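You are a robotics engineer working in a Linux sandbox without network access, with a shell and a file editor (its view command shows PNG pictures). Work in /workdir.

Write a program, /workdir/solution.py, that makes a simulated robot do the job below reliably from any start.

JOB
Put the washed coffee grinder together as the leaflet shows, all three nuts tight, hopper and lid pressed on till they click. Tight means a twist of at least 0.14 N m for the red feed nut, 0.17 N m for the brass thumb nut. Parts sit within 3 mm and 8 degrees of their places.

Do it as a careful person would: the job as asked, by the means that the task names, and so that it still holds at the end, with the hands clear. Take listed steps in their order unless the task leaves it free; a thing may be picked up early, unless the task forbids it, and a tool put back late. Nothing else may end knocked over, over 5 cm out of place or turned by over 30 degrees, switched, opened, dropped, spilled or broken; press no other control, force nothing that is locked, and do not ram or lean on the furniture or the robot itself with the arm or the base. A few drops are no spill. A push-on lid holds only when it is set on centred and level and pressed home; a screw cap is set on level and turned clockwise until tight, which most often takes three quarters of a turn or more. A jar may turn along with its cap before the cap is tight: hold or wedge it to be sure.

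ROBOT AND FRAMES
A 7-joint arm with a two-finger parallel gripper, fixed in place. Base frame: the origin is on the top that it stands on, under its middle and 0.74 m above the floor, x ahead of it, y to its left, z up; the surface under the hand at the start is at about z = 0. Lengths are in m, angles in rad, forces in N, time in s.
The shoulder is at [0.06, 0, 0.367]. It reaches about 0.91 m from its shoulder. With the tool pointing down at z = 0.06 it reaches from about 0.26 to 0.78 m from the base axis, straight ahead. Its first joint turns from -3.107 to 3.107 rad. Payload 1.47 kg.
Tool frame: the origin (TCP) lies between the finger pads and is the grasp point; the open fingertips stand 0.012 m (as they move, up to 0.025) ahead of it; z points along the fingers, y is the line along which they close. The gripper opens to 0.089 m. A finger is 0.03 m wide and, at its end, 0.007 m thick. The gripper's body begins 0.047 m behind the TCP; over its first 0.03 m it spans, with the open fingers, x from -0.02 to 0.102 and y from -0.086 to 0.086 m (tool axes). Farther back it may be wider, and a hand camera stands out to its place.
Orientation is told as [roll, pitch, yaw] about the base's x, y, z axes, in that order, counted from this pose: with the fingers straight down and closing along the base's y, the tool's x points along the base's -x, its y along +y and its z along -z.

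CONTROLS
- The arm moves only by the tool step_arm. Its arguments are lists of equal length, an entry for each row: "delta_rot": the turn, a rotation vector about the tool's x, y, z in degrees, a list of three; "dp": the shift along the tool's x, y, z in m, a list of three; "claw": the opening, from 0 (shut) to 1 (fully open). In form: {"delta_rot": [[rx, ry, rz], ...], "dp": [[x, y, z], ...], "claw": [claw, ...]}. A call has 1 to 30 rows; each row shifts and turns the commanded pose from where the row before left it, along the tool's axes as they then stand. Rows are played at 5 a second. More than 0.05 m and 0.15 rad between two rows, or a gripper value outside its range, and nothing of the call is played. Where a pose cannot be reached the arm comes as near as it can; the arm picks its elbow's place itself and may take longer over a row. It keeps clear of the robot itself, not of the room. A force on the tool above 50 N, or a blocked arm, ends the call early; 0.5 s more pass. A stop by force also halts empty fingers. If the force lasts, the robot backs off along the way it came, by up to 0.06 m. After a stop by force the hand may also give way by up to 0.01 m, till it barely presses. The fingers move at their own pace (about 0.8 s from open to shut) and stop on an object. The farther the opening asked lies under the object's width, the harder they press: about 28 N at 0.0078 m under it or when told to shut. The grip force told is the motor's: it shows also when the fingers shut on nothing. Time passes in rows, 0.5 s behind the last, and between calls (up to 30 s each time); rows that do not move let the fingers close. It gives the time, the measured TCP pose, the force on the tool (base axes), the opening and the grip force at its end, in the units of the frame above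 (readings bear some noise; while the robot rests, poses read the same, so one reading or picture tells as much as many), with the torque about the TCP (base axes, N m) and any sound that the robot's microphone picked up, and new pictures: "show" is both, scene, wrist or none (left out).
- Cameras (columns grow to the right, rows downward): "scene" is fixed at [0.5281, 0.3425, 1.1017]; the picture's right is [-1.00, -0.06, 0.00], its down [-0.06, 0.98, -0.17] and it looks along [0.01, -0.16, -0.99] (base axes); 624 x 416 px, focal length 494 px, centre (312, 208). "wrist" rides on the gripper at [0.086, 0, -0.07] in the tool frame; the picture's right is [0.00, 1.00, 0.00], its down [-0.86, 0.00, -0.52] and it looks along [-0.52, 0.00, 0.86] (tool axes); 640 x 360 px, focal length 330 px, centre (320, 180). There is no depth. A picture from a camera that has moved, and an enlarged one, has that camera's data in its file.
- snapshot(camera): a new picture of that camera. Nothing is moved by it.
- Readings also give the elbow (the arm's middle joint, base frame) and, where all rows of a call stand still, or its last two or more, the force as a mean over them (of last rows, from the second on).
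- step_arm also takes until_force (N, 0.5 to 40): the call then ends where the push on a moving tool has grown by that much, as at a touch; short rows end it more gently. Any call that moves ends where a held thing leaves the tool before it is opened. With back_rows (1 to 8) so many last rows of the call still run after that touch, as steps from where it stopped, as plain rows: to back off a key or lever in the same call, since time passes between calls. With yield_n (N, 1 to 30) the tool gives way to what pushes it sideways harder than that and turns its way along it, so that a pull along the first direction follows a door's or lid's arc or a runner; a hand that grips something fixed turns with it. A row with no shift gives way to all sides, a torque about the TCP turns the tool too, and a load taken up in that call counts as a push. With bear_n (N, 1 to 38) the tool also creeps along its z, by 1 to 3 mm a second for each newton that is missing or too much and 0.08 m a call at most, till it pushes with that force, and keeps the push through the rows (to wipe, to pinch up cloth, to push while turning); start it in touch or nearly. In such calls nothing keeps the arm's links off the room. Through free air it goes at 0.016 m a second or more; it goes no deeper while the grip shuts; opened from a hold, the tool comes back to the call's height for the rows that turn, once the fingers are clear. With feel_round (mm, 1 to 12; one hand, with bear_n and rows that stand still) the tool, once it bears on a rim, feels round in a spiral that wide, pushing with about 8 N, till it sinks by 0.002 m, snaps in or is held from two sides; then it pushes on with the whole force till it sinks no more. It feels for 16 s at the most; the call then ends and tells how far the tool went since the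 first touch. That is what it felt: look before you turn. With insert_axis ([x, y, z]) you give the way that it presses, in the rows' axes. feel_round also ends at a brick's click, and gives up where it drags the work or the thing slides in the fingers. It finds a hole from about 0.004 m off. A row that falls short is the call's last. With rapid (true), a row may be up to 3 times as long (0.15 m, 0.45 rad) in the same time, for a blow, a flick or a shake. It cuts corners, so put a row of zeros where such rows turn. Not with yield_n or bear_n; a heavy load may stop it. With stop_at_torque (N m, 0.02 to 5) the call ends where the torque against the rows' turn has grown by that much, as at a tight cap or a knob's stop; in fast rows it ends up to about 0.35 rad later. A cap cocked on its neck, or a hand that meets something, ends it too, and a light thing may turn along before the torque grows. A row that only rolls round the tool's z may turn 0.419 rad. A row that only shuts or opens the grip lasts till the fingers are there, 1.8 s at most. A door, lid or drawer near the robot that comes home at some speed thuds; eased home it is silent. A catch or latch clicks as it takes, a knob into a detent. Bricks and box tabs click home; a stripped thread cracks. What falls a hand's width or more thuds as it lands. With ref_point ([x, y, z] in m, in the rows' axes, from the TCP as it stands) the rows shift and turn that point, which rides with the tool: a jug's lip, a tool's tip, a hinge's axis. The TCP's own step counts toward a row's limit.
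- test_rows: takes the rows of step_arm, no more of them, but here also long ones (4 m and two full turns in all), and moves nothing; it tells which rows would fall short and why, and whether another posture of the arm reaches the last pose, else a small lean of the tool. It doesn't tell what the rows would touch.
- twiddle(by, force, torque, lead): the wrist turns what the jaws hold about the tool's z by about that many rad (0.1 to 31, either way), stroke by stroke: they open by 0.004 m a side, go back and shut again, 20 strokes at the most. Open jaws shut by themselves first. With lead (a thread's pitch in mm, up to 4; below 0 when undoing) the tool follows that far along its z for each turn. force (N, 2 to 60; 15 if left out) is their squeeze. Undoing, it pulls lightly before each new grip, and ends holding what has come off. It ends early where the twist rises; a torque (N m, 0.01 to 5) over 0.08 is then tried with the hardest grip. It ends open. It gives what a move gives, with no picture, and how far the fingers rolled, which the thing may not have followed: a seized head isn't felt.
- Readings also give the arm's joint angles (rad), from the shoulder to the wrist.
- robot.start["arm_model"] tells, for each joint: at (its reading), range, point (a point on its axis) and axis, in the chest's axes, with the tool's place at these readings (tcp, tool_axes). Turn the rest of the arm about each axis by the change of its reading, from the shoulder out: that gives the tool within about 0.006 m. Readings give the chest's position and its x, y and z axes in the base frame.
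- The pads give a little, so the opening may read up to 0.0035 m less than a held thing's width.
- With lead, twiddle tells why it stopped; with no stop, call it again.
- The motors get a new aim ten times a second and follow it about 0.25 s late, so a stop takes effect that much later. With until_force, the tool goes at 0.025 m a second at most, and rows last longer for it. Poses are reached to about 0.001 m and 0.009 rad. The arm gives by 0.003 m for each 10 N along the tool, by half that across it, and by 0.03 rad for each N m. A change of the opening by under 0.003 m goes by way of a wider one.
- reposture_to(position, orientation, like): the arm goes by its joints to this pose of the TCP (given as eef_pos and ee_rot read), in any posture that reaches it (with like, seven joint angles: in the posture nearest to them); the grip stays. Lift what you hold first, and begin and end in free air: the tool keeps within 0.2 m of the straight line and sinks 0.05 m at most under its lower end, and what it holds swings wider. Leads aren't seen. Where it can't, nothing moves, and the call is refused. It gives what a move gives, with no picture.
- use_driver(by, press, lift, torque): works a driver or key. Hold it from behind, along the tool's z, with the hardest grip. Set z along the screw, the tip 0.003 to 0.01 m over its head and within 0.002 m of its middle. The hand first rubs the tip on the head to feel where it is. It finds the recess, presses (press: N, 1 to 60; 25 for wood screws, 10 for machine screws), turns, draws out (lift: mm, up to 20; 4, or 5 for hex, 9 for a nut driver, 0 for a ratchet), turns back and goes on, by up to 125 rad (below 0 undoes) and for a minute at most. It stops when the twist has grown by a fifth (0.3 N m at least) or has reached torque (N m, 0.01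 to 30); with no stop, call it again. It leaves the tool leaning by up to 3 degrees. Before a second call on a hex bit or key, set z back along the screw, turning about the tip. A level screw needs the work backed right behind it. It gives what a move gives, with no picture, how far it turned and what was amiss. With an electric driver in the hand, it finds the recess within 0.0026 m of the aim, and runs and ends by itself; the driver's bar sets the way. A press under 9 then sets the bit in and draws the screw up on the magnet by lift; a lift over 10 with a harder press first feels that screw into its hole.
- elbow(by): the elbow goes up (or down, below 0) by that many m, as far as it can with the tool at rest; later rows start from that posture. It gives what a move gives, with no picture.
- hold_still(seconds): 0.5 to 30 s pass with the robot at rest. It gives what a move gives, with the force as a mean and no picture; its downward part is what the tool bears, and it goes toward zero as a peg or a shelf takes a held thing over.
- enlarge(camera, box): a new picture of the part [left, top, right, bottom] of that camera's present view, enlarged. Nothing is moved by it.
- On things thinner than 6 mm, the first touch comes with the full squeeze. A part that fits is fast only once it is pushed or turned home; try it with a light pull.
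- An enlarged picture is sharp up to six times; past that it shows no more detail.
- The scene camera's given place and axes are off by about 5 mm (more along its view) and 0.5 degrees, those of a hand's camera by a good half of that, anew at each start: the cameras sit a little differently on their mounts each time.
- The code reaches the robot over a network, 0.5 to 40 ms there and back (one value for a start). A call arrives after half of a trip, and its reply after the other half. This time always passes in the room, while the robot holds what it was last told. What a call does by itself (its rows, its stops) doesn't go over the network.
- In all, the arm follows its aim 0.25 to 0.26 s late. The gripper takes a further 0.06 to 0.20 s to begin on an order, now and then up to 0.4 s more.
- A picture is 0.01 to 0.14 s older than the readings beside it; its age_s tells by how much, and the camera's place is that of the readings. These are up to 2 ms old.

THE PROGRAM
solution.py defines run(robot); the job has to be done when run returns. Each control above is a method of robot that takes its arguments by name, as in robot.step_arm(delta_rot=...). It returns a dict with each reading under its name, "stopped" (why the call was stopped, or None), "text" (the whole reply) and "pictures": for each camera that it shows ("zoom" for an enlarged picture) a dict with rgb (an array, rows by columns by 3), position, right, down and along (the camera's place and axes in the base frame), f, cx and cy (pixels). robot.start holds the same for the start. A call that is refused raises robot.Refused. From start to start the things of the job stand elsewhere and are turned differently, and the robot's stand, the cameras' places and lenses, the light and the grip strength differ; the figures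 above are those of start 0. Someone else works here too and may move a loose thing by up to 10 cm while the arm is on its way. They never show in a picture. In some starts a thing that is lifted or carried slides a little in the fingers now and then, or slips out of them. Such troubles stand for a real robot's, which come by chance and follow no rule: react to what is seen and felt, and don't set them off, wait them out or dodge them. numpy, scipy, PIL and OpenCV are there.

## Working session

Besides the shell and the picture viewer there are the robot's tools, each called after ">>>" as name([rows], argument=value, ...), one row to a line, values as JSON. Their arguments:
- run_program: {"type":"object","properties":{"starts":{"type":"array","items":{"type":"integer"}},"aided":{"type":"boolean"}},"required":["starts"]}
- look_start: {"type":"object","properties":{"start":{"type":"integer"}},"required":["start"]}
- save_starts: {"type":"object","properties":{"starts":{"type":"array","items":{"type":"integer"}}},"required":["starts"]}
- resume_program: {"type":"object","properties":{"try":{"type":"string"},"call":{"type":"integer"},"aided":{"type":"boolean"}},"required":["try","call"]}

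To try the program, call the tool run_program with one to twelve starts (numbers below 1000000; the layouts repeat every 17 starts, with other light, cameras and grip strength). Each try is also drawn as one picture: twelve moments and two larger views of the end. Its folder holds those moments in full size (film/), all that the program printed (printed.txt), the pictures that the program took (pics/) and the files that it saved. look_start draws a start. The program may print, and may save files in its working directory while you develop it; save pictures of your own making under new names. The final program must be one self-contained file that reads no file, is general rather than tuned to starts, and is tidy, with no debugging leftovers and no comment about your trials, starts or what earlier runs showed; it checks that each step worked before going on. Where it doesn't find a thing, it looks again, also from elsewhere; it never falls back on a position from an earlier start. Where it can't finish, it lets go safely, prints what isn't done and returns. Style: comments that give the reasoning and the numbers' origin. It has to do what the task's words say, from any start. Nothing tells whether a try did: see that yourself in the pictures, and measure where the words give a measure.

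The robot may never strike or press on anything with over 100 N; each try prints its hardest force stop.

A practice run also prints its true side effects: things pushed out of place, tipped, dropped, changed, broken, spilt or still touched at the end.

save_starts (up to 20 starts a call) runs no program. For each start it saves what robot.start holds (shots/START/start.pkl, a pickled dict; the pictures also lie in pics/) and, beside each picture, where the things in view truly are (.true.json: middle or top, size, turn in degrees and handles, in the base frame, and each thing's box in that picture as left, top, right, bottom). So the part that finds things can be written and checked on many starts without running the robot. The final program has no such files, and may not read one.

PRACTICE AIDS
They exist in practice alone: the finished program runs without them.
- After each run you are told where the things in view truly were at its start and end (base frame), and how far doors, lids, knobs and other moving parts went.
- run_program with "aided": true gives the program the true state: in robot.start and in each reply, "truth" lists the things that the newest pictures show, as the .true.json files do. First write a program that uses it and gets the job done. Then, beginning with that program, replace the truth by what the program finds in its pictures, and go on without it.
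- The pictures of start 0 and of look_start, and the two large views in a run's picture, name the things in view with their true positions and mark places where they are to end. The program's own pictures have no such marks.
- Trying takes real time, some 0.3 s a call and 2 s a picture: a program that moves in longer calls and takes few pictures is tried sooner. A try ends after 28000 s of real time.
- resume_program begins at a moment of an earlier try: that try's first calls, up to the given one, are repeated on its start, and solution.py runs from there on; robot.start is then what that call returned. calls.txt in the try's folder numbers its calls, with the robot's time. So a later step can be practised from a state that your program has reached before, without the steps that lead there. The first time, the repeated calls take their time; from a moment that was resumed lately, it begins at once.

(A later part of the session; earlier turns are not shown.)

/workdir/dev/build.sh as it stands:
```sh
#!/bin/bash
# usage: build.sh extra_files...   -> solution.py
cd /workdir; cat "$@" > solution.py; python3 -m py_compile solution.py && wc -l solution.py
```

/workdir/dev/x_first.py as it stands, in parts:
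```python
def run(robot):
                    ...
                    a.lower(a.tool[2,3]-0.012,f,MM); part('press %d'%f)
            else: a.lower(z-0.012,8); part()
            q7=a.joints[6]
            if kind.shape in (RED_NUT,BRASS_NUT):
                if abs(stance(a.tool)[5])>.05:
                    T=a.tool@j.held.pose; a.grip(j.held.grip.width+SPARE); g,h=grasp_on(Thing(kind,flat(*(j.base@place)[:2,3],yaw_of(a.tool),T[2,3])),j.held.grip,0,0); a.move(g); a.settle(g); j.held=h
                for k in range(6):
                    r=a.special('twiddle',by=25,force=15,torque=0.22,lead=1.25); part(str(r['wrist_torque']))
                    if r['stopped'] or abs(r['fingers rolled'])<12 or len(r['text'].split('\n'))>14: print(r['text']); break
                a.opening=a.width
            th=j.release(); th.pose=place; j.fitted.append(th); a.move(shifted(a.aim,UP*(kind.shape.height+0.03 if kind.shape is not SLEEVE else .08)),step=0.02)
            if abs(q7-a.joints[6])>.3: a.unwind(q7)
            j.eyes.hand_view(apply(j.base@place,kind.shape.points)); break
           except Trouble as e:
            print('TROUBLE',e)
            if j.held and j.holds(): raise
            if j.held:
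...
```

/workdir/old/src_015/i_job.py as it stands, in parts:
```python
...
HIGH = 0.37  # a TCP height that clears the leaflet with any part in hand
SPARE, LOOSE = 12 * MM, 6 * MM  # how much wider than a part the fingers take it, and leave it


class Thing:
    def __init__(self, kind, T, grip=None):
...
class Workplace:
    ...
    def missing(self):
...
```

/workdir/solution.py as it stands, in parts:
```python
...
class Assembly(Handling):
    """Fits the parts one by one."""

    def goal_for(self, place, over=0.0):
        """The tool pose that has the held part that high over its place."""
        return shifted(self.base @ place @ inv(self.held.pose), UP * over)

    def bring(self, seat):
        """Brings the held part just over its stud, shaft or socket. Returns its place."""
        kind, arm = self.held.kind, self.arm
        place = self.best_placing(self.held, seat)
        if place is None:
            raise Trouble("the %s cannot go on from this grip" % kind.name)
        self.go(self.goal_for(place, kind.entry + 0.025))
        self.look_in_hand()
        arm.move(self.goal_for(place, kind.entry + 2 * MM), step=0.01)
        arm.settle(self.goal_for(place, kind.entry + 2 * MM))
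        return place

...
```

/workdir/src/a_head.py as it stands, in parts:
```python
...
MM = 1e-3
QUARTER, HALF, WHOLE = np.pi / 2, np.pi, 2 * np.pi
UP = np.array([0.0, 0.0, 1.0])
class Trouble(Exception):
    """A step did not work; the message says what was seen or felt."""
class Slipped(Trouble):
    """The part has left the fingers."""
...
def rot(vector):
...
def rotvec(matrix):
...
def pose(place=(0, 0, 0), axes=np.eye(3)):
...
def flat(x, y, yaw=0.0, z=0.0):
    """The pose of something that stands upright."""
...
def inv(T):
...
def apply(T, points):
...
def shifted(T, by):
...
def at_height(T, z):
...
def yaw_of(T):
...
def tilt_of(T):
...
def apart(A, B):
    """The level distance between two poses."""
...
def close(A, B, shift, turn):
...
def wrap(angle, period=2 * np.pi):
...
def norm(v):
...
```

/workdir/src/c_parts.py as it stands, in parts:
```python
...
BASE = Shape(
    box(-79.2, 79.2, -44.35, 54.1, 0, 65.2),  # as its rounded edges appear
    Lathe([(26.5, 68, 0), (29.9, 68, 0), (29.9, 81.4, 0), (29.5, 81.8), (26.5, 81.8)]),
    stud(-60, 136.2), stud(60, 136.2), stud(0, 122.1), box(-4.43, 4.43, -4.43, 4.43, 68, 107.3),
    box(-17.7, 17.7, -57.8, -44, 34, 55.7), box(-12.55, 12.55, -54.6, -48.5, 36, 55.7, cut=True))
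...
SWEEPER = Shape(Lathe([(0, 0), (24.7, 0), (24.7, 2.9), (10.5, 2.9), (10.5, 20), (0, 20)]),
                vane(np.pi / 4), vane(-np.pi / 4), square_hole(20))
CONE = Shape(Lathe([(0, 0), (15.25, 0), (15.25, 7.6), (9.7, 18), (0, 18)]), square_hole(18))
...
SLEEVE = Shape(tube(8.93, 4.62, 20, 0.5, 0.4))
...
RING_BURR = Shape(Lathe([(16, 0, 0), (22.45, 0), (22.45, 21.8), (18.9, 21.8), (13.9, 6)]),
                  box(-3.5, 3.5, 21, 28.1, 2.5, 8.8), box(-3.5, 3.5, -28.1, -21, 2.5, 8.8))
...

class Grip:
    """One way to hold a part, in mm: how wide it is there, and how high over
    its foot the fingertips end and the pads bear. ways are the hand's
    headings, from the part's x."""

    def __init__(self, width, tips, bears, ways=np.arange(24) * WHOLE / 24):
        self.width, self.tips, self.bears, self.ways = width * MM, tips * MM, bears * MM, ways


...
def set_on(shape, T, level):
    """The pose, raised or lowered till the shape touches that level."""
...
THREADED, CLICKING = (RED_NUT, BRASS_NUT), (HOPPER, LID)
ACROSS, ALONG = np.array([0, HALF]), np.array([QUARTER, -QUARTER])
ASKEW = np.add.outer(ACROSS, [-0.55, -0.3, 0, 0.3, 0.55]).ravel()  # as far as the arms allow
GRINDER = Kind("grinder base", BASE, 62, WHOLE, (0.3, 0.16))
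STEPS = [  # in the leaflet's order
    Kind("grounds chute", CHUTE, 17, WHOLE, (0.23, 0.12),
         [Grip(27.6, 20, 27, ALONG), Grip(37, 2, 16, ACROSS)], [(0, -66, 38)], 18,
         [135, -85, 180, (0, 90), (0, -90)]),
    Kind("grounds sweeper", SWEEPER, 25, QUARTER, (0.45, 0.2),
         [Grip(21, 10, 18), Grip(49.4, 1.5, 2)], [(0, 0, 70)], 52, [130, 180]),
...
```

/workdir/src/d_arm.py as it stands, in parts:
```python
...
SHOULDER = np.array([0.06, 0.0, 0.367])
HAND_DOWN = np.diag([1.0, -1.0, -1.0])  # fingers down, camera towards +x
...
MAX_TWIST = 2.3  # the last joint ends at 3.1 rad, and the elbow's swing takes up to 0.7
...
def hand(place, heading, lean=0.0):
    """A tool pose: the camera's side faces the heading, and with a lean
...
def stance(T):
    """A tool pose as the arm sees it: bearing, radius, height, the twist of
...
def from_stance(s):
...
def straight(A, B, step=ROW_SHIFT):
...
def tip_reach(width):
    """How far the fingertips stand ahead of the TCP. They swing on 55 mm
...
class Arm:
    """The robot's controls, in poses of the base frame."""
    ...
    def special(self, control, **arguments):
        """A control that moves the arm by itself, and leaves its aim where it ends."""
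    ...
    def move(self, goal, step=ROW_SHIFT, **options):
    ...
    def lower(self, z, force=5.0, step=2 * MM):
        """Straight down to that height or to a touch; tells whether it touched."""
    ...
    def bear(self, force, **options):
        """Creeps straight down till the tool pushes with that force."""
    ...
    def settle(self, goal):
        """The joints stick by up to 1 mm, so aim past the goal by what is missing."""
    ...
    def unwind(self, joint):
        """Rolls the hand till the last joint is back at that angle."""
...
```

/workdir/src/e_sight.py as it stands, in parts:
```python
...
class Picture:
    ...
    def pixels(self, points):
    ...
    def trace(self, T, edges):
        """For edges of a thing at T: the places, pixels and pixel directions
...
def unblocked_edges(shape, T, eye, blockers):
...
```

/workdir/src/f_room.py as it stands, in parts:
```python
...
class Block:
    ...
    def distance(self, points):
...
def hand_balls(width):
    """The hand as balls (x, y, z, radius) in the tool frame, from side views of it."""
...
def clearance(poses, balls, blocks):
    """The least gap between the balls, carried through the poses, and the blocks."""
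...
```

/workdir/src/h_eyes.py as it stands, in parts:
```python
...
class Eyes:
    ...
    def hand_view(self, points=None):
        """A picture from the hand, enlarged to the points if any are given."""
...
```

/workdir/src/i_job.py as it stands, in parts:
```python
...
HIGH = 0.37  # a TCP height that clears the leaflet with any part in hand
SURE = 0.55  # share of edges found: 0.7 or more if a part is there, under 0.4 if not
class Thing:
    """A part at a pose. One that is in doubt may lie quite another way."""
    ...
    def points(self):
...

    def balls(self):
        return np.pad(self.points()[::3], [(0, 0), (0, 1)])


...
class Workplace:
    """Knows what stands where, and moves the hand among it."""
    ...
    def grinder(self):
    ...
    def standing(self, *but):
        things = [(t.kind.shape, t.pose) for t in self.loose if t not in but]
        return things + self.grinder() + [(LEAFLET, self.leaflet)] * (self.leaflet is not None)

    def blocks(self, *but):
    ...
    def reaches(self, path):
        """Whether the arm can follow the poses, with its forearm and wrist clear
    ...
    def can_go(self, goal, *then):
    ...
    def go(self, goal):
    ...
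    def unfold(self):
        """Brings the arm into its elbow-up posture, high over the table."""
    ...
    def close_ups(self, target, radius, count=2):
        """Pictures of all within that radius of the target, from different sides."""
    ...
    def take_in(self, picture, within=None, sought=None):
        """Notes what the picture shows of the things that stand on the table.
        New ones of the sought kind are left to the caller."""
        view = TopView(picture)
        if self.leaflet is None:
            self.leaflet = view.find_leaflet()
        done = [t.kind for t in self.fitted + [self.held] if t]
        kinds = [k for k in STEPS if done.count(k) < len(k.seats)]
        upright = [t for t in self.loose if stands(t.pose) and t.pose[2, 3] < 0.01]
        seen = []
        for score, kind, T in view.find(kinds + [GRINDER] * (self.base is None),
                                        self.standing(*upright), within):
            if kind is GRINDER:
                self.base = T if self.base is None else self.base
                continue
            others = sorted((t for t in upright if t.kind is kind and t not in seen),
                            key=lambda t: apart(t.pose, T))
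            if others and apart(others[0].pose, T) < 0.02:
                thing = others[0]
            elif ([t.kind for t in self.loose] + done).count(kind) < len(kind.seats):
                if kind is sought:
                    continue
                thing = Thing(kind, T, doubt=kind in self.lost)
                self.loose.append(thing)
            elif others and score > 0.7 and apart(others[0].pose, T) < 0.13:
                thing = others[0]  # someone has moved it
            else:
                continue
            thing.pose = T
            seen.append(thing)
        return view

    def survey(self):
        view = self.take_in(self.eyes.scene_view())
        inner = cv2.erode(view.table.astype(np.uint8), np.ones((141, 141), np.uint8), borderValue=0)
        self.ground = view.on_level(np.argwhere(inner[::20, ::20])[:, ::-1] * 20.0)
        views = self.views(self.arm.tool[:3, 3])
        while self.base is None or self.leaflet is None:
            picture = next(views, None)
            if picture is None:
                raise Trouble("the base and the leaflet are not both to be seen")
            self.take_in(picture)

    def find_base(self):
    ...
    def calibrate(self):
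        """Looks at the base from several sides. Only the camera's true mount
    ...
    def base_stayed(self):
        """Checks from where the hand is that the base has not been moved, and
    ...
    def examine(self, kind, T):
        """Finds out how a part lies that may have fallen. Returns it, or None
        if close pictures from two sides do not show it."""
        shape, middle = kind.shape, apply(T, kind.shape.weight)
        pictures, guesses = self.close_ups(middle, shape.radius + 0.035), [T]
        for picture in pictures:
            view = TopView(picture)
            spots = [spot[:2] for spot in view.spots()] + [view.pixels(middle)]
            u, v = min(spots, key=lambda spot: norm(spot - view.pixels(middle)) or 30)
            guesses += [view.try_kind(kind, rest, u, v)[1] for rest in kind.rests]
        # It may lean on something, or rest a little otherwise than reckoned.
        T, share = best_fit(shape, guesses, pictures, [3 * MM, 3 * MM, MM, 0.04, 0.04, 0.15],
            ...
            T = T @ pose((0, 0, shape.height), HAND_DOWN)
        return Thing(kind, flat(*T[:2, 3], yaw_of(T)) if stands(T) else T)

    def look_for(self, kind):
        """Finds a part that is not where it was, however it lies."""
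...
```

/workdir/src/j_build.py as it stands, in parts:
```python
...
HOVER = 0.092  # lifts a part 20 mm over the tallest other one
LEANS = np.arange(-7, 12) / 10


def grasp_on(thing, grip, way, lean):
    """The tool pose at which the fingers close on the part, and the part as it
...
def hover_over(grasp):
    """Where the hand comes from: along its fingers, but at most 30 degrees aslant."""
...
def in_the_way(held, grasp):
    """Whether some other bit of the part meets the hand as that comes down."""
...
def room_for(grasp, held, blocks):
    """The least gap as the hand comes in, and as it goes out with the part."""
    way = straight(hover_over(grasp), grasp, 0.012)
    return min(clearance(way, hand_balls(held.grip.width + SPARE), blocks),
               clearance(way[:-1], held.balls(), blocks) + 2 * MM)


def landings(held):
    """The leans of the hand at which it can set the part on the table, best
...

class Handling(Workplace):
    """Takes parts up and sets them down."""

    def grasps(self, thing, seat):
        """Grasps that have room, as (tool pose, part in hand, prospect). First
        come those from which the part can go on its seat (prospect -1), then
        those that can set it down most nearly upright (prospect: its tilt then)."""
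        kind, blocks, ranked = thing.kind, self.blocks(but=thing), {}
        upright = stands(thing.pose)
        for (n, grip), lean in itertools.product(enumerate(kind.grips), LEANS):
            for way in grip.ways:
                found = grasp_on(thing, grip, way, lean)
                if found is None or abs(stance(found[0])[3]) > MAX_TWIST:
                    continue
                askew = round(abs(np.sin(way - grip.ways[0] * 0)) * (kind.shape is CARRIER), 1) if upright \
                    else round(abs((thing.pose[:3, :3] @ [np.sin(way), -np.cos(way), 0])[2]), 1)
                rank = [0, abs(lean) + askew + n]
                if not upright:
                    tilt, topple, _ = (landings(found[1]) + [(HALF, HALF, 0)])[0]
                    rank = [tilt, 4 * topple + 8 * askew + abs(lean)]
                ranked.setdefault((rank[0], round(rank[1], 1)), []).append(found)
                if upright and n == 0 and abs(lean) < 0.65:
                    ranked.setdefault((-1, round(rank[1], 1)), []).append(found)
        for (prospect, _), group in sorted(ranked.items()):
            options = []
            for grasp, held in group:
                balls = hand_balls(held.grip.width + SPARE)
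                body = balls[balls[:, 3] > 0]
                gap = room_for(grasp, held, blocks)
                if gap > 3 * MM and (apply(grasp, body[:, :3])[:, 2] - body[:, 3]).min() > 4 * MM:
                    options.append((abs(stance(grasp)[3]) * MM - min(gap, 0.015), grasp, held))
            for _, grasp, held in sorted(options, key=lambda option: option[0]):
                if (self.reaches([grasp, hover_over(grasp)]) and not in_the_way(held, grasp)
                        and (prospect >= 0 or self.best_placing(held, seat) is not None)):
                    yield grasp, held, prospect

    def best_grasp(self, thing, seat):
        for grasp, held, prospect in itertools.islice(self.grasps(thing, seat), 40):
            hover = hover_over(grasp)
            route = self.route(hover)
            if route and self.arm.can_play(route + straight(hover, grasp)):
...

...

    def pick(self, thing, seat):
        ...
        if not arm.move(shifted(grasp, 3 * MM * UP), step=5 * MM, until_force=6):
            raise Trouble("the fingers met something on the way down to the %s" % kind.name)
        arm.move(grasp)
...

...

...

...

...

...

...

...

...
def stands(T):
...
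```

```bash
cd /workdir; python3 - <<'E'
def sub(f,a,b,n=1):
    s=open(f).read(); assert s.count(a)>=1,(f,a); open(f,'w').write(s.replace(a,b,n))
f='src/i_job.py'
sub(f,'''            spots = [spot[:2] for spot in view.spots()] + [view.pixels(middle)]
            u, v = min(spots, key=lambda spot: norm(spot - view.pixels(middle)) or 30)
''','''            expected = view.pixels(middle)
            u, v = next((spot[:2] for spot in view.spots()
                         if norm(spot[:2] - expected) < 15 + shape.radius / MM / 2), expected)
''')
sub(f,'''        while self.base is None or self.leaflet is None:
            picture = next(views, None)
            if picture is None:
                raise Trouble("the base and the leaflet are not both to be seen")
            self.take_in(picture)
''','''        parts = sum(len(kind.seats) for kind in STEPS)
        while self.base is None or self.leaflet is None or len(self.loose) < parts:
            picture = next(views, None)
            if picture is None:
                break  # parts are looked for again when their turn comes
            self.take_in(picture)
        if self.base is None or self.leaflet is None:
            raise Trouble("the base and the leaflet are not both to be seen")
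''')
f='src/j_build.py'
s=open(f).read()
head=s[:s.index('class Handling')]
head=head.replace('''LEANS = np.arange(-7, 12) / 10
''','''SPARE, LOOSE = 12 * MM, 6 * MM  # how much wider than a part the fingers take it, and leave it
SQUEEZE = 12 * MM  # asked under its width: the full grip, and a loss shows in the opening
LEANS = np.arange(-7, 12) / 10  # beyond these the hand's casing or its camera meets the table
''')
head=head.replace('''    return min(clearance(way, hand_balls(held.grip.width + SPARE), blocks),
               clearance(way[:-1], held.balls(), blocks) + 2 * MM)
''','''    gap = clearance(way, hand_balls(held.grip.width + SPARE), blocks)
    if apart(way[0], grasp) < MM:
        return gap  # straight up, the part comes free of whatever it touches
    return min(gap, clearance(way[:-1], held.balls(), blocks) + 2 * MM)
''')
body='''class Handling(Workplace):
    """Takes parts up and sets them down."""

    def best_placing(self, held, seat):
        """Of the turns that the part may have on its seat, the one that leaves
        the hand the most room, as a pose on the base; None if none does."""
        kind, options = held.kind, []
        balls, blocks = hand_balls(held.grip.width + LOOSE), self.blocks()
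        for turn in np.arange(0, WHOLE - 1e-6, kind.period or WHOLE / 24):
            place = seat @ flat(0, 0, turn)
            goal = self.base @ place @ inv(held.pose)
            path = straight(goal, shifted(goal, UP * (kind.entry + 0.025)), 0.015) + [goal]
            gap, twist = clearance(path, balls, blocks), abs(stance(goal)[3])
            if gap > 0.5 * MM and twist < MAX_TWIST:
                options.append((twist * MM - min(gap, 0.008), place, path[-2:]))
        options.sort(key=lambda option: option[0])
        return next((place for _, place, path in options if self.reaches(path)), None)

    def grasps(self, thing, seat, *gone):
        """Grasps that have room, as (tool pose, part in hand, prospect). First
        come those from which the part can go on its seat (prospect -1), then
        those that can set it down most nearly upright (prospect: its tilt then).
        Things named as gone are left out of the reckoning."""
        kind, blocks, ranked = thing.kind, self.blocks(thing, *gone), {}
        upright = stands(thing.pose)
        for (n, grip), lean in itertools.product(enumerate(kind.grips), LEANS):
            for way in grip.ways:
                found = grasp_on(thing, grip, way, lean)
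                if found is None or abs(stance(found[0])[3]) > MAX_TWIST:
                    continue
                if upright:
                    tilt, cost = 0, n + abs(np.sin(way)) * (grip.ways is ASKEW)
                else:
                    tilt, topple, _ = (landings(found[1]) + [(HALF, HALF, 0)])[0]
                    off_level = abs(thing.pose[2, :2] @ [np.sin(way), -np.cos(way)])
                    cost = 4 * topple + 8 * round(off_level, 1)
                cost = round(cost + abs(lean), 1)
                ranked.setdefault((tilt, cost), []).append(found)
                if upright and n == 0 and abs(lean) < 0.65:
                    ranked.setdefault((-1, cost), []).append(found)
        for (prospect, _), group in sorted(ranked.items()):
            options = []
            for grasp, held in group:
                balls = hand_balls(held.grip.width + SPARE)
                body = balls[balls[:, 3] > 0]
                gap = room_for(grasp, held, blocks)
                if gap > 3 * MM and (apply(grasp, body[:, :3])[:, 2] - body[:, 3]).min() > 4 * MM:
                    options.append((abs(stance(grasp)[3]) * MM - min(gap, 0.015), grasp, held))
            for _, grasp, held in sorted(options, key=lambda option: option[0]):
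                if (self.reaches([grasp, hover_over(grasp)]) and not in_the_way(held, grasp)
                        and (prospect >= 0 or self.best_placing(held, seat) is not None)):
                    yield grasp, held, prospect

    def best_grasp(self, thing, seat, *gone):
        for grasp, held, prospect in itertools.islice(self.grasps(thing, seat, *gone), 60):
            if self.can_go(hover_over(grasp), *straight(hover_over(grasp), grasp)):
                return grasp, held, prospect
        return None

    def measure(self, thing):
        """The standing part's pose from a close picture; tells whether it is there."""
        shape, period = thing.kind.shape, thing.kind.period
        pictures = [self.eyes.hand_view(thing.points())]
        give, others = [2 * MM, 2 * MM, 0, 0, 0, 0.15 * (period > 0)], self.standing(thing)
        T = fit(shape, thing.pose, pictures, give, blockers=others, reach=2.5 * MM)[0]
        # A square hole or a lug is too small to be sure of from afar.
        turns = np.arange(0, period, 0.2) if shape in (SWEEPER, CONE, RING_BURR) else [0]
        thing.pose, share = best_fit(shape, [T @ flat(0, 0, turn) for turn in turns], pictures,
                                     give, blockers=others, reach=MM)
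        return share > SURE

    def give_up_on(self, thing, why):
        """Forgets a part's pose, all but where to start looking."""
        self.loose.remove(thing)
        self.lost[thing.kind] = thing.pose[:3, 3]
        raise Trouble(why)

    def approach(self, thing, seat):
        """Brings the hand over the part and checks it there. Returns the grasp
        as best_grasp does, or None if there is no room for one."""
        kind = thing.kind
        for _ in range(5):
            found = self.best_grasp(thing, seat)
            if found is None:
                return None
            grasp, held, prospect = found
            self.arm.opening = held.grip.width + SPARE
            self.go(hover_over(grasp))
            if not thing.on_table():
                return found  # it has just been examined
            before = thing.pose
            self.take_in(self.eyes.hand_view(), within=(before, 0.16))
            if apart(thing.pose, before) > 0.01:
                continue
            if not self.measure(thing):
                self.give_up_on(thing, "it is no longer where it was")
            # The same grasp again, on the part as it really stands.
            turn = wrap(yaw_of(thing.pose) - yaw_of(before), kind.period) if kind.period else 0
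            follows = turn * (held.grip.ways is not ANY_WAY)
            grasp = pose(thing.pose[:3, 3]) @ flat(0, 0, follows) @ pose(-before[:3, 3]) @ grasp
            held.pose = inv(grasp) @ thing.pose
            if (room_for(grasp, held, self.blocks(thing)) > 2 * MM and abs(follows) < 0.15
                    and (prospect >= 0 or self.best_placing(held, seat) is not None)):
                return grasp, held, prospect
        raise Trouble("it keeps turning up elsewhere")

    def pick(self, thing, grasp, held):
        arm, hover = self.arm, hover_over(grasp)
        arm.move(hover)
        if not arm.move(shifted(grasp, 3 * MM * UP), step=5 * MM, until_force=6):
            arm.move(hover, step=0.02)
            self.give_up_on(thing, "the fingers met something on the way down")
        arm.move(grasp)
        arm.settle(grasp)
        held.pose = shifted(held.pose, (inv(arm.tool) @ grasp)[:3, 3] * [1, 0, 1])
        arm.grip(held.grip.width - SQUEEZE)
        if not self.holds(held):
            arm.grip(held.grip.width + SPARE)
            arm.move(hover, step=0.02)
            self.give_up_on(thing, "the fingers did not close on it")
        self.loose.remove(thing)
        self.held = held
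        arm.move(hover, step=0.02)
        self.feel_grip()

    def holds(self, held):
        # The pads give by up to 3.5 mm.
        return -5 * MM < self.arm.width - held.grip.width < 3 * MM

    def feel_grip(self):
        if not self.holds(self.held):
            raise Slipped("the fingers no longer hold it")

    def look_in_hand(self):
        """Measures how the part lies in the fingers; tells whether that worked."""
        held, shape = self.held, self.held.kind.shape
        pictures = [self.eyes.hand_view(apply(self.arm.tool, held.points()))]
        self.feel_grip()
        tool, pads = pictures[0].tool, pose((0, 0, tip_reach(held.grip.width) - 7 * MM))
        give = [1.5 * MM, 0.3 * MM, 0.4 * MM, 0.005, 0.01, 0.05 * (held.kind.period > 0)]
        T, share, _ = fit(shape, tool @ held.pose, pictures, give, tool @ pads)
        if share < 0.65 or not close(T, tool @ held.pose, 1.5 * MM, 0.06):
            # It has slid along the pads or swung between them.
            slides = [tool @ pads @ pose((x * MM, 0, z * MM), rot([0, swing, 0])) @ inv(pads)
                      for x, z, swing in itertools.product((0, -4, 4), (0, 3, 6), (0, -0.15, 0.15))]
            give[2], give[4] = 1.5 * MM, 0.06
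            slid, more = best_fit(shape, [S @ held.pose for S in slides], pictures, give,
                                  frame=tool @ pads, reach=2 * MM)
            slid, more, _ = fit(shape, slid, pictures, give, tool @ pads)
            if more > share + 0.05:
                T, share = slid, more
        if share > 0.5:
            held.pose = inv(tool) @ T
        return share > 0.5

    def release(self, by):
        self.arm.grip(self.held.grip.width + by)
        thing, self.held = self.held, None
        return thing

    def landing_poses(self):
        """Tool poses that set the held part on a free spot, best first, each
        with the part as it then rests, if it does not topple."""
        held, blocks = self.held, self.blocks()
        shape, balls = held.kind.shape, hand_balls(held.grip.width + SPARE)
        room = np.min([b.distance(self.ground + UP * min(0.066, b.frame[2, 3])) for b in blocks], 0)
        room -= shape.radius
        # Best is a roomy spot close by, at a radius where the hand can lean any way.
        radius = np.hypot(*(self.ground - SHOULDER)[:, :2].T)
        cost = (0.15 * np.linalg.norm(self.ground - self.arm.tool[:3, 3], axis=1)
                - np.minimum(room, 0.07) + np.maximum(np.abs(radius - 0.46) - 0.16, 0))
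        spots = []
        for k in np.argsort(cost):
            if room[k] > 0.015 and all(norm(self.ground[k] - other) > 0.05 for other in spots):
                spots.append(self.ground[k])
        options = landings(held)
        for _, topple, lean in options[:1] + options[2::3]:
            for spot, twist in itertools.product(spots[:20], (0, 0.8, -0.8, 1.5, -1.5, 2.2, -2.2)):
                T = hand((0, 0, 0), stance(pose(spot, HAND_DOWN))[0] + twist, lean) @ held.pose
                T = set_on(shape, shifted(T, spot - apply(T, shape.weight)), 0)
                goal = T @ inv(held.pose)
                over = shifted(goal, 0.03 * UP)
                if clearance([goal, over], balls, blocks) > 8 * MM and self.reaches([goal]):
                    yield goal, Thing(held.kind, T) if topple < 0.05 else None

    def set_down(self, seat):
        """Sets the held part down as nearly upright as the hand can, and so that
        the next grasp gets further with it."""
        arm = self.arm
        self.look_in_hand()
        for n, (goal, thing) in enumerate(itertools.islice(self.landing_poses(), 80)):
            if thing is not None and n < 40:
                prospect = next(self.grasps(thing, seat), (0, 0, HALF))[2]
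                if prospect > tilt_of(thing.pose) - 0.3:
                    continue
            if self.can_go(shifted(goal, 0.03 * UP), goal):
                break
        else:
            raise Trouble("there is no free spot to set it on")
        self.go(shifted(goal, 0.03 * UP))
        self.feel_grip()
        arm.lower(goal[2, 3] - 4 * MM, force=4)
        T = arm.tool @ self.held.pose
        kind = self.release(SPARE).kind
        steady = thing is not None and stands(T)
        self.loose.append(Thing(kind, flat(*T[:2, 3], yaw_of(T)) if steady else T, doubt=not steady))
        arm.move(shifted(arm.aim, HOVER * UP), step=0.02)

    def make_room(self, thing, seat):
        """Moves aside the neighbour that keeps the hand from the part."""
        for other in sorted(self.loose, key=lambda t: apart(t.pose, thing.pose))[1:4]:
            if self.best_grasp(thing, seat, other) is not None:
                found = self.approach(other, other.kind.seats[0])
                if found is not None:
                    self.pick(other, *found[:2])
                    return self.set_down(other.kind.seats[0])
        raise Trouble("the hand cannot get at it")

    def fetch(self, kind, seat):
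        """Ends with a part of that kind in a grip that will do for fitting it."""
        for _ in range(8):
            # Of two, the one nearer the base is best taken while the grinder is lower.
            thing = min((t for t in self.loose if t.kind is kind), default=None,
                        key=lambda t: apart(t.pose, self.base)) or self.look_for(kind)
            if thing.doubt:
                self.loose.remove(thing)
                self.lost[kind] = thing.pose[:3, 3]
                self.examine(kind, thing.pose)
                continue
            found = self.approach(thing, seat)
            if found is None:
                self.make_room(thing, seat)
                continue
            grasp, held, prospect = found
            self.pick(thing, grasp, held)
            if prospect < 0:
                return
            self.set_down(seat)
        raise Trouble("no grip on it will do for fitting it")

'''
open(f,'w').write(head+body)
f='src/i_job.py'
sub(f,'''    def balls(self):''','''    def on_table(self):
        """Whether it stands upright on the table."""
        return stands(self.pose) and self.pose[2, 3] < 0.01

    def balls(self):''')
sub(f,'''[t for t in self.loose if stands(t.pose) and t.pose[2, 3] < 0.01]''','[t for t in self.loose if t.on_table()]')
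sub(f,'''        """Finds out how a part lies that may have fallen. Returns it, or None
        if close pictures from two sides do not show it."""''','''        """Finds out how a part lies that may have fallen, and notes it. Returns
        it, or None if close pictures from two sides do not show it."""''')
sub(f,'''        return Thing(kind, flat(*T[:2, 3], yaw_of(T)) if stands(T) else T)
''','''        self.loose.append(Thing(kind, flat(*T[:2, 3], yaw_of(T)) if stands(T) else T))
        return self.loose[-1]
''')
sub(f,'''                        self.loose.append(thing)
                        return thing
''','''                        return thing
''')
f='src/c_parts.py'
sub(f,'''class Grip:''','''ANY_WAY = np.arange(24) * WHOLE / 24
ACROSS, ALONG = np.array([0, HALF]), np.array([QUARTER, -QUARTER])
ASKEW = np.add.outer(ACROSS, [-0.55, -0.3, 0, 0.3, 0.55]).ravel()  # as far as the arms allow


class Grip:''')
sub(f,'ways=np.arange(24) * WHOLE / 24','ways=ANY_WAY')
sub(f,'''ACROSS, ALONG = np.array([0, HALF]), np.array([QUARTER, -QUARTER])
ASKEW = np.add.outer(ACROSS, [-0.55, -0.3, 0, 0.3, 0.55]).ravel()  # as far as the arms allow
GRINDER''','GRINDER')
E
cat > src/k_fit.py <<'E'

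# ---------------------------------------------------------------- fitting

PITCH = 1.25  # mm; the threads are M8
THREAD = 7.5 * MM  # how high over its seat a nut rests on its thread's start
TIGHT = 0.22  # N m: the 0.14 and 0.17 asked for, and the wrist's noise of 0.02 on top
SEATED = 2.5 * MM  # the job allows 3 mm
ATTEMPTS = 10


class Assembly(Handling):
    """Fits the parts one by one."""

    def goal_for(self, place, over=0.0):
        """The tool pose that has the held part that high over its place."""
        return shifted(self.base @ place @ inv(self.held.pose), UP * over)

    def placing(self, seat):
        place = self.best_placing(self.held, seat)
        if place is None:
            raise Trouble("it cannot go on from this grip")
        return place

    def bring(self, seat):
        """Brings the held part just over its stud, shaft or socket. Returns its place."""
        kind, arm = self.held.kind, self.arm
        over = max(kind.entry + 0.025, BASE.height + 0.015 - seat[2, 3])
        for _ in range(3):
            place = self.placing(seat)
            self.go(self.goal_for(place, over))
            if self.base_stayed():
                break
        else:
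            self.go(self.goal_for(place, over))
        arm.move(self.goal_for(place, kind.entry + 0.025), step=0.02)
        before = self.held.pose
        if not self.look_in_hand():
            raise Trouble("it does not lie in the fingers as it did")
        if not close(before, self.held.pose, 2 * MM, 0.04):
            place = self.placing(seat)
            self.go(self.goal_for(place, kind.entry + 0.025))
        arm.move(self.goal_for(place, kind.entry + 2 * MM), step=0.01)
        arm.settle(self.goal_for(place, kind.entry + 2 * MM))
        return place

    def slide_on(self, place):
        """Lowers the held part with a light push, to its place or its thread."""
        arm, goal = self.arm, self.goal_for(place, THREAD * (self.held.kind.shape in THREADED))
        for caught in range(4):
            arm.bear(6, **dict(feel_round=3) if caught else {})
            self.feel_grip()
            if arm.tool[2, 3] - goal[2, 3] < SEATED:
                return
        raise Trouble("it sticks %.0f mm short of its place" % ((arm.tool - goal)[2, 3] / MM))

    def press_home(self):
        """Presses harder and harder till it clicks. The grip bears some 20 N."""
        for force in (10, 14, 18, 22):
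            if "snap" not in self.arm.heard:
                self.arm.bear(force)
        if "snap" not in self.arm.heard:
            raise Trouble("it does not click")

    def see_on_seat(self, kind, place):
        """The pose of the part on its stud, shaft or socket, at whatever height;
        None if it is not there."""
        shape, goal = kind.shape, self.base @ place
        give = [0.5 * MM, 0.5 * MM, 1.5 * MM, 0.01, 0.01, 0.05 * (kind.period > 0)]
        pictures = [self.eyes.hand_view(apply(goal, shape.points))]
        guesses = [shifted(goal, UP * z * MM) for z in (0, 4, 8)]
        T, share = best_fit(shape, guesses, pictures, give, blockers=self.grinder())
        if share < 0.65:
            middle = apply(goal, shape.weight) + UP * kind.entry / 2
            pictures = self.close_ups(middle, max(shape.radius, (kind.entry + shape.height) / 2))
            guesses = [shifted(goal, UP * z) for z in np.arange(0, kind.entry, 3 * MM)]
            T, share = best_fit(shape, guesses, pictures, give, blockers=self.grinder())
        return T if share > SURE else None

    def confirm(self, kind, place, allowed):
        """Notes the part as fitted if it is seen no higher than allowed over its place."""
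        T = self.see_on_seat(kind, place)
        if T is None:
            self.lost[kind] = (self.base @ place)[:3, 3]
            raise Trouble("it is not to be seen on its seat")
        if T[2, 3] - place[2, 3] > allowed:
            self.loose.append(Thing(kind, T))
            raise Trouble("it sits %.0f mm too high" % ((T - place)[2, 3] / MM))
        self.fitted.append(Thing(kind, at_height(place, T[2, 3])))

    def rise_over(self, kind, place):
        """Straight up, till the fingertips are clear of the part and the studs."""
        top = max(place[2, 3] + kind.shape.height + THREAD, BASE.height * (kind.shape is SLEEVE))
        self.arm.move(at_height(self.arm.aim, top + 0.042), step=0.02)

    def put_on(self, kind, seat):
        self.fetch(kind, seat)
        place = self.bring(seat)
        self.arm.heard = ""
        self.slide_on(place)
        if kind.shape in CLICKING:
            self.press_home()
        self.release(LOOSE)
        self.rise_over(kind, place)
        self.confirm(kind, place, SEATED + THREAD * (kind.shape in THREADED))

    def recover(self, kind, seat):
        """After a trouble: gets the hand clear and empty, and finds what fell."""
        arm, held = self.arm, self.held
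        if held is None:
            return
        where = arm.tool @ held.pose
        arm.grip(held.grip.width - SQUEEZE)  # a stop may have halted the fingers
        if arm.width > arm.opening + 3 * MM:
            if apart(where, self.base) < 0.1:
                arm.move(at_height(arm.aim, max(arm.aim[2, 3], 0.2)), step=5 * MM, until_force=15)
            return self.set_down(held.kind.seats[0])
        self.held, self.lost[held.kind] = None, where[:3, 3]
        if held.kind is kind and apart(where, self.base @ seat) < 0.03:
            # It may have fallen into place; only a click would still be missing.
            self.confirm(kind, seat, -1 if kind.shape in CLICKING
                         else SEATED + THREAD * (kind.shape in THREADED))
        else:
            self.look_for(held.kind)

    def screw_down(self, nut):
        """One go at a nut that sits on its thread. Tells whether the twist rose."""
        arm, grip, seat = self.arm, nut.kind.grips[0], nut.kind.seats[0]
        over_foot = grip.tips + tip_reach(grip.width)
        goal = hand(apply(self.base @ nut.pose, (0, 0, over_foot)), stance(self.base)[0])
        arm.opening = grip.width + SPARE
        self.go(shifted(goal, 0.025 * UP))
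        arm.settle(shifted(goal, 0.025 * UP))
        if arm.lower(goal[2, 3], step=4 * MM):
            raise Trouble("the fingers met something on the way down")
        arm.settle(goal)
        joint = arm.joints[6]
        # The hand follows the thread whether the nut does or not, so it ends
        # before the fingertips reach what the nut sits on.
        while (left := arm.tool[2, 3] - (seat[2, 3] + over_foot - 3 * MM)) > 0.3 * MM:
            arm.special("twiddle", by=min(WHOLE * left / MM / PITCH, 30), torque=TIGHT, lead=PITCH)
            if arm.stopped or arm.reply["fingers rolled"] < 1:
                break
        tight = "torque asked for" in arm.stopped
        arm.opening = arm.width
        self.rise_over(nut.kind, nut.pose)
        arm.unwind(joint)
        return tight

    def tighten(self):
        """Screws the last fitted nut down till it is tight on its seat."""
        for _ in range(4):
            nut = self.fitted[-1]
            seat = at_height(nut.pose, nut.kind.seats[0][2, 3])
            tight = self.screw_down(nut)
            self.fitted.pop()
            self.confirm(nut.kind, seat, SEATED + THREAD)
            if tight and self.fitted[-1].pose[2, 3] - seat[2, 3] < SEATED:
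                return
        raise Trouble("it does not get tight on its seat")

    def fit_part(self, kind, seat):
        count = len(self.fitted)
        for attempt in range(ATTEMPTS):
            try:
                if attempt:
                    self.recover(kind, seat)
                if len(self.fitted) == count:
                    self.put_on(kind, seat)
                if kind.shape in THREADED:
                    self.tighten()
                return
            except Trouble as trouble:
                print("%s: %s" % (kind.name, trouble))
        raise Trouble("the %s would not go on" % kind.name)

    def leave(self):
        """Lets go of anything held and takes the hand well clear."""
        if self.held:
            self.recover(self.held.kind, self.held.kind.seats[0])
        self.go(from_stance([stance(self.arm.aim)[0], 0.31, HIGH, 0, 0, 0]))


def run(robot):
    job = Assembly(robot)
    steps = [(kind, seat) for kind in STEPS for seat in kind.seats]
    try:
        job.unfold()
        job.survey()
        job.calibrate()
        while steps:
            job.fit_part(*steps[0])
            print("fitted: %s" % steps.pop(0)[0].name)
    except Trouble as trouble:
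        print("stopped: %s" % trouble)
    try:
        job.leave()
    except Trouble as trouble:
        print("while leaving: %s" % trouble)
    if steps:
        print("not done: %s" % ", ".join(kind.name for kind, _ in steps))
    else:
        print("the grinder is assembled")
E
cat > dev/dbg.py <<'E'

# ---- dev only
import pickle,time,os,sys,builtins
_LOG=open('log.txt','w'); _T0=time.time()
def print(*a,**k): builtins.print(*a,file=_LOG,flush=True)
np.set_printoptions(precision=2,suppress=True,linewidth=200)
_fit=fit; _best=best_fit; _N=[0]; _Q=[0]
def P6(T): return '%s r%s'%(T[:3,3]*1e3,np.degrees(rotvec(T)))
def overlay(pic,shape,T,bl,name):
    im=cv2.resize(pic.rgb,None,fx=1.5,fy=1.5,interpolation=cv2.INTER_CUBIC); im=(255*(im/255.)**0.75).astype('u1')
    _,uv,_=pic.trace(T,unblocked_edges(shape,T,pic.eye,[*bl,*pic.in_front]))
    for u in (uv+.5)*1.5-.5: cv2.circle(im,(int(u[0]*16),int(u[1]*16)),12,(0,255,0),-1,cv2.LINE_AA,4)
    cv2.imwrite(name,im[...,::-1],[1,88])
def _rep(who,shape,T,r,pictures,frame,blockers):
    _N[0]+=1; d=inv(frame if frame is not None else pose(T[:3,3])); D=d@r[0]@inv(T)@inv(d)
    print('   fit%d %s share %.2f delta %s'%(_N[0],who,r[1],P6(D)), 'tilt %.0f'%np.degrees(tilt_of(r[0])) if who=='examine' else '')
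    for k,p in enumerate(pictures[-2:] if who in('examine','see_on_seat') else pictures[-1:]): overlay(p,shape,r[0],blockers,'fit%03d%s.jpg'%(_N[0],'b'*k))
def fit(shape,T,pictures,give,frame=None,blockers=(),*a,**k):
    r=_fit(shape,T,pictures,give,frame,blockers,*a,**k)
    who=sys._getframe(1).f_code.co_name
    if who not in('try_kind','find_leaflet','<genexpr>','measure'): _rep(who,shape,T,r,pictures,frame,blockers)
    return r
def best_fit(shape,guesses,pictures,give,**o):
    r=_best(shape,guesses,pictures,give,**o)
    if pictures: _rep(sys._getframe(1).f_code.co_name,shape,guesses[0],r,pictures,o.get('frame'),o.get('blockers',()))
    return r
def st(a,tag=''):
    print('  ',tag,'t%.0f'%a.reply['time_s'],'wall %.0f'%(time.time()-_T0),'#%d'%NCALL[0],'p',a.tool[:3,3]*1e3,'err',(a.tool-a.aim)[:3,3]*1e3,'w %.1f'%(a.width*1e3),'F',np.array(a.reply['force']),'tw %.1f lean %.1f q7 %.1f'%(stance(a.tool)[3],stance(a.tool)[5],a.joints[6]))
_note=Arm.note
KNOWN={'time_s','eef_pos','ee_rot','force','wrist_torque','width','gripper_force','joint angles','elbow','chest position','chest axes','stopped','text','pictures','truth','arm_model'}
NCALL=[0]
def note(self,r):
    x={k:v for k,v in r.items() if k not in KNOWN and 'mean' not in k and 'joints allow' not in k and 'stopped in' not in k}
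    if r.get('stopped') or x: print('     > t%.1f'%r['time_s'],'z %.1f'%(r['eef_pos'][2]*1e3),'w %.1f'%(r['width']*1e3),(r.get('stopped') or '').replace('the force on the tool changed by as much as was asked; the commanded pose now lies on the row\'s line, as far along as the tool got','touch'),x or '')
    return _note(self,r)
Arm.note=note
class Counted:
    def __init__(s,r): s._r=r
    def __getattr__(s,n):
        v=getattr(s._r,n)
        if n in('start','Refused'): return v
        def f(**k): NCALL[0]+=1; return v(**k)
        return f
def _wrap(cls,name,after):
    f=getattr(cls,name)
    def g(self,*a,**k):
        r=f(self,*a,**k); after(self,r,*a); return r
    setattr(cls,name,g)
def _part(j,tag):
    a=j.arm; print('   %s t%.0f'%(tag,a.reply['time_s']),P6(inv(j.base)@a.tool@j.held.pose),'F',np.array(a.reply['force']))
_wrap(Workplace,'survey',lambda j,r:(st(j.arm,'survey'),print('   base',P6(j.base),'parts',len(j.loose))))
_wrap(Workplace,'calibrate',lambda j,r:(st(j.arm,'calibrated'),print('   base',P6(j.base),'mount',P6(inv(j.eyes.told)@j.eyes.mount),j.eyes.scene_error*1e3)))
_wrap(Handling,'pick',lambda j,r,*a:st(j.arm,'picked '+a[0].kind.name))
_wrap(Handling,'set_down',lambda j,r,*a:st(j.arm,'set down tilt %.0f'%np.degrees(tilt_of(j.loose[-1].pose))))
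_wrap(Assembly,'bring',lambda j,r,*a:_part(j,'over'))
_wrap(Assembly,'put_on',lambda j,r,*a:st(j.arm,'put on'))
_wrap(Assembly,'tighten',lambda j,r,*a:st(j.arm,'tight'))
_init=Workplace.__init__; JOB=[]
def _i(self,robot): _init(self,Counted(robot)); JOB.append(self)
Workplace.__init__=_i
_wrap(Arm,'bear',lambda a,r,f:_part(JOB[0],'bear %d'%f))
_rec=Assembly.recover
def _r(self,*a): st(self.arm,'recover'); return _rec(self,*a)
Assembly.recover=_r
E
cat > dev/x_feel.py <<'E'
def run(robot):
    j=Assembly(robot); a=j.arm; j.unfold(); j.survey(); j.calibrate()
    for t in j.loose:
        if abs(stance(t.pose)[1]-.45)>.22:
            r=j.best_grasp(t,t.kind.seats[0]); print(t.kind.name,t.pose[:2,3],r and (stance(r[0]),r[2]))
    for kind,offs in ((STEPS[4],(0,1.2,2.5)),(STEPS[1],(0,1.0,2.5))):
        seat=kind.seats[0]; j.fetch(kind,seat); place=j.bring(seat)
        for off in offs:
            print('offset',off); g=shifted(j.goal_for(place,kind.entry+2*MM),[off*MM*.7,off*MM*.7,0]); a.move(g); a.settle(g); _part(j,'start')
            a.bear(6); 
            if off==0: print(a.reply['text'])
            for k in range(2):
                if a.tool[2,3]-j.goal_for(place)[2,3]>2.5*MM: a.bear(6,feel_round=3); print(a.reply['text'].split('chest axes')[1][50:])
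            a.move(shifted(a.aim,2*MM*UP)); st(a,'eased'); a.move(j.goal_for(place,kind.entry+.025),step=.01); st(a,'up'); j.look_in_hand()
        j.set_down(seat)
    j.leave()
E
dev/build.sh src/*.py dev/dbg.py dev/x_feel.py
```

```text
2003 solution.py
```

>>> run_program(starts=[12])

```text
start 12: the program ran to its end; ended at 338 s after 211 calls; force stops 0; side effects: none; picture: runs/019_start12/film.png
truly, at the start (base frame, m): grinder base middle [0.375, -0.121, 0.068], turned -48.0 degrees; grounds sweeper middle [0.268, -0.224, 0.01], turned 68.0 degrees; cone burr middle [0.666, -0.356, 0.009], turned -37.0 degrees; spacer sleeve middle [0.439, -0.01, 0.01], turned 106.0 degrees; spacer sleeve middle [0.413, 0.035, 0.01], turned 153.0 degrees; burr carrier middle [0.593, -0.178, 0.017], turned -10.0 degrees; ring burr middle [0.716, -0.255, 0.011], turned -166.0 degrees; throat plate middle [0.521, -0.311, 0.011], turned 117.0 degrees; orange scale ring middle [0.171, -0.078, 0.007], turned -157.0 degrees; grounds chute middle [0.363, 0.101, 0.016], turned -15.0 degrees; red feed nut middle [0.5, -0.115, 0.01], turned -63.0 degrees; brass thumb nut middle [0.312, 0.132, 0.008], turned 47.0 degrees; brass thumb nut middle [0.285, -0.038, 0.008], turned -45.0 degrees; bean hopper middle [0.313, 0.034, 0.034], turned 167.0 degrees; grinder lid middle [0.169, 0.167, 0.013], turned 157.0 degrees
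truly, at the end (base frame, m): grinder base middle [0.375, -0.12, 0.068], turned -47.0 degrees; grounds sweeper middle [0.268, -0.239, 0.01], turned 72.0 degrees; cone burr middle [0.666, -0.356, 0.009], turned -37.0 degrees; spacer sleeve middle [0.367, -0.28, 0.01], turned -12.0 degrees; spacer sleeve middle [0.413, 0.035, 0.01], turned 153.0 degrees; burr carrier middle [0.593, -0.178, 0.017], turned -10.0 degrees; ring burr middle [0.716, -0.255, 0.011], turned -166.0 degrees; throat plate middle [0.521, -0.311, 0.011], turned 117.0 degrees; orange scale ring middle [0.171, -0.078, 0.007], turned -157.0 degrees; grounds chute middle [0.363, 0.101, 0.016], turned -15.0 degrees; red feed nut middle [0.5, -0.115, 0.01], turned -63.0 degrees; brass thumb nut middle [0.312, 0.132, 0.008], turned 47.0 degrees; brass thumb nut middle [0.285, -0.038, 0.008], turned -45.0 degrees; bean hopper middle [0.313, 0.034, 0.034], turned 167.0 degrees; grinder lid middle [0.169, 0.167, 0.013], turned 157.0 degrees; leaflet middle [0.321, -0.528, 0.133], turned 132.0 degrees
```

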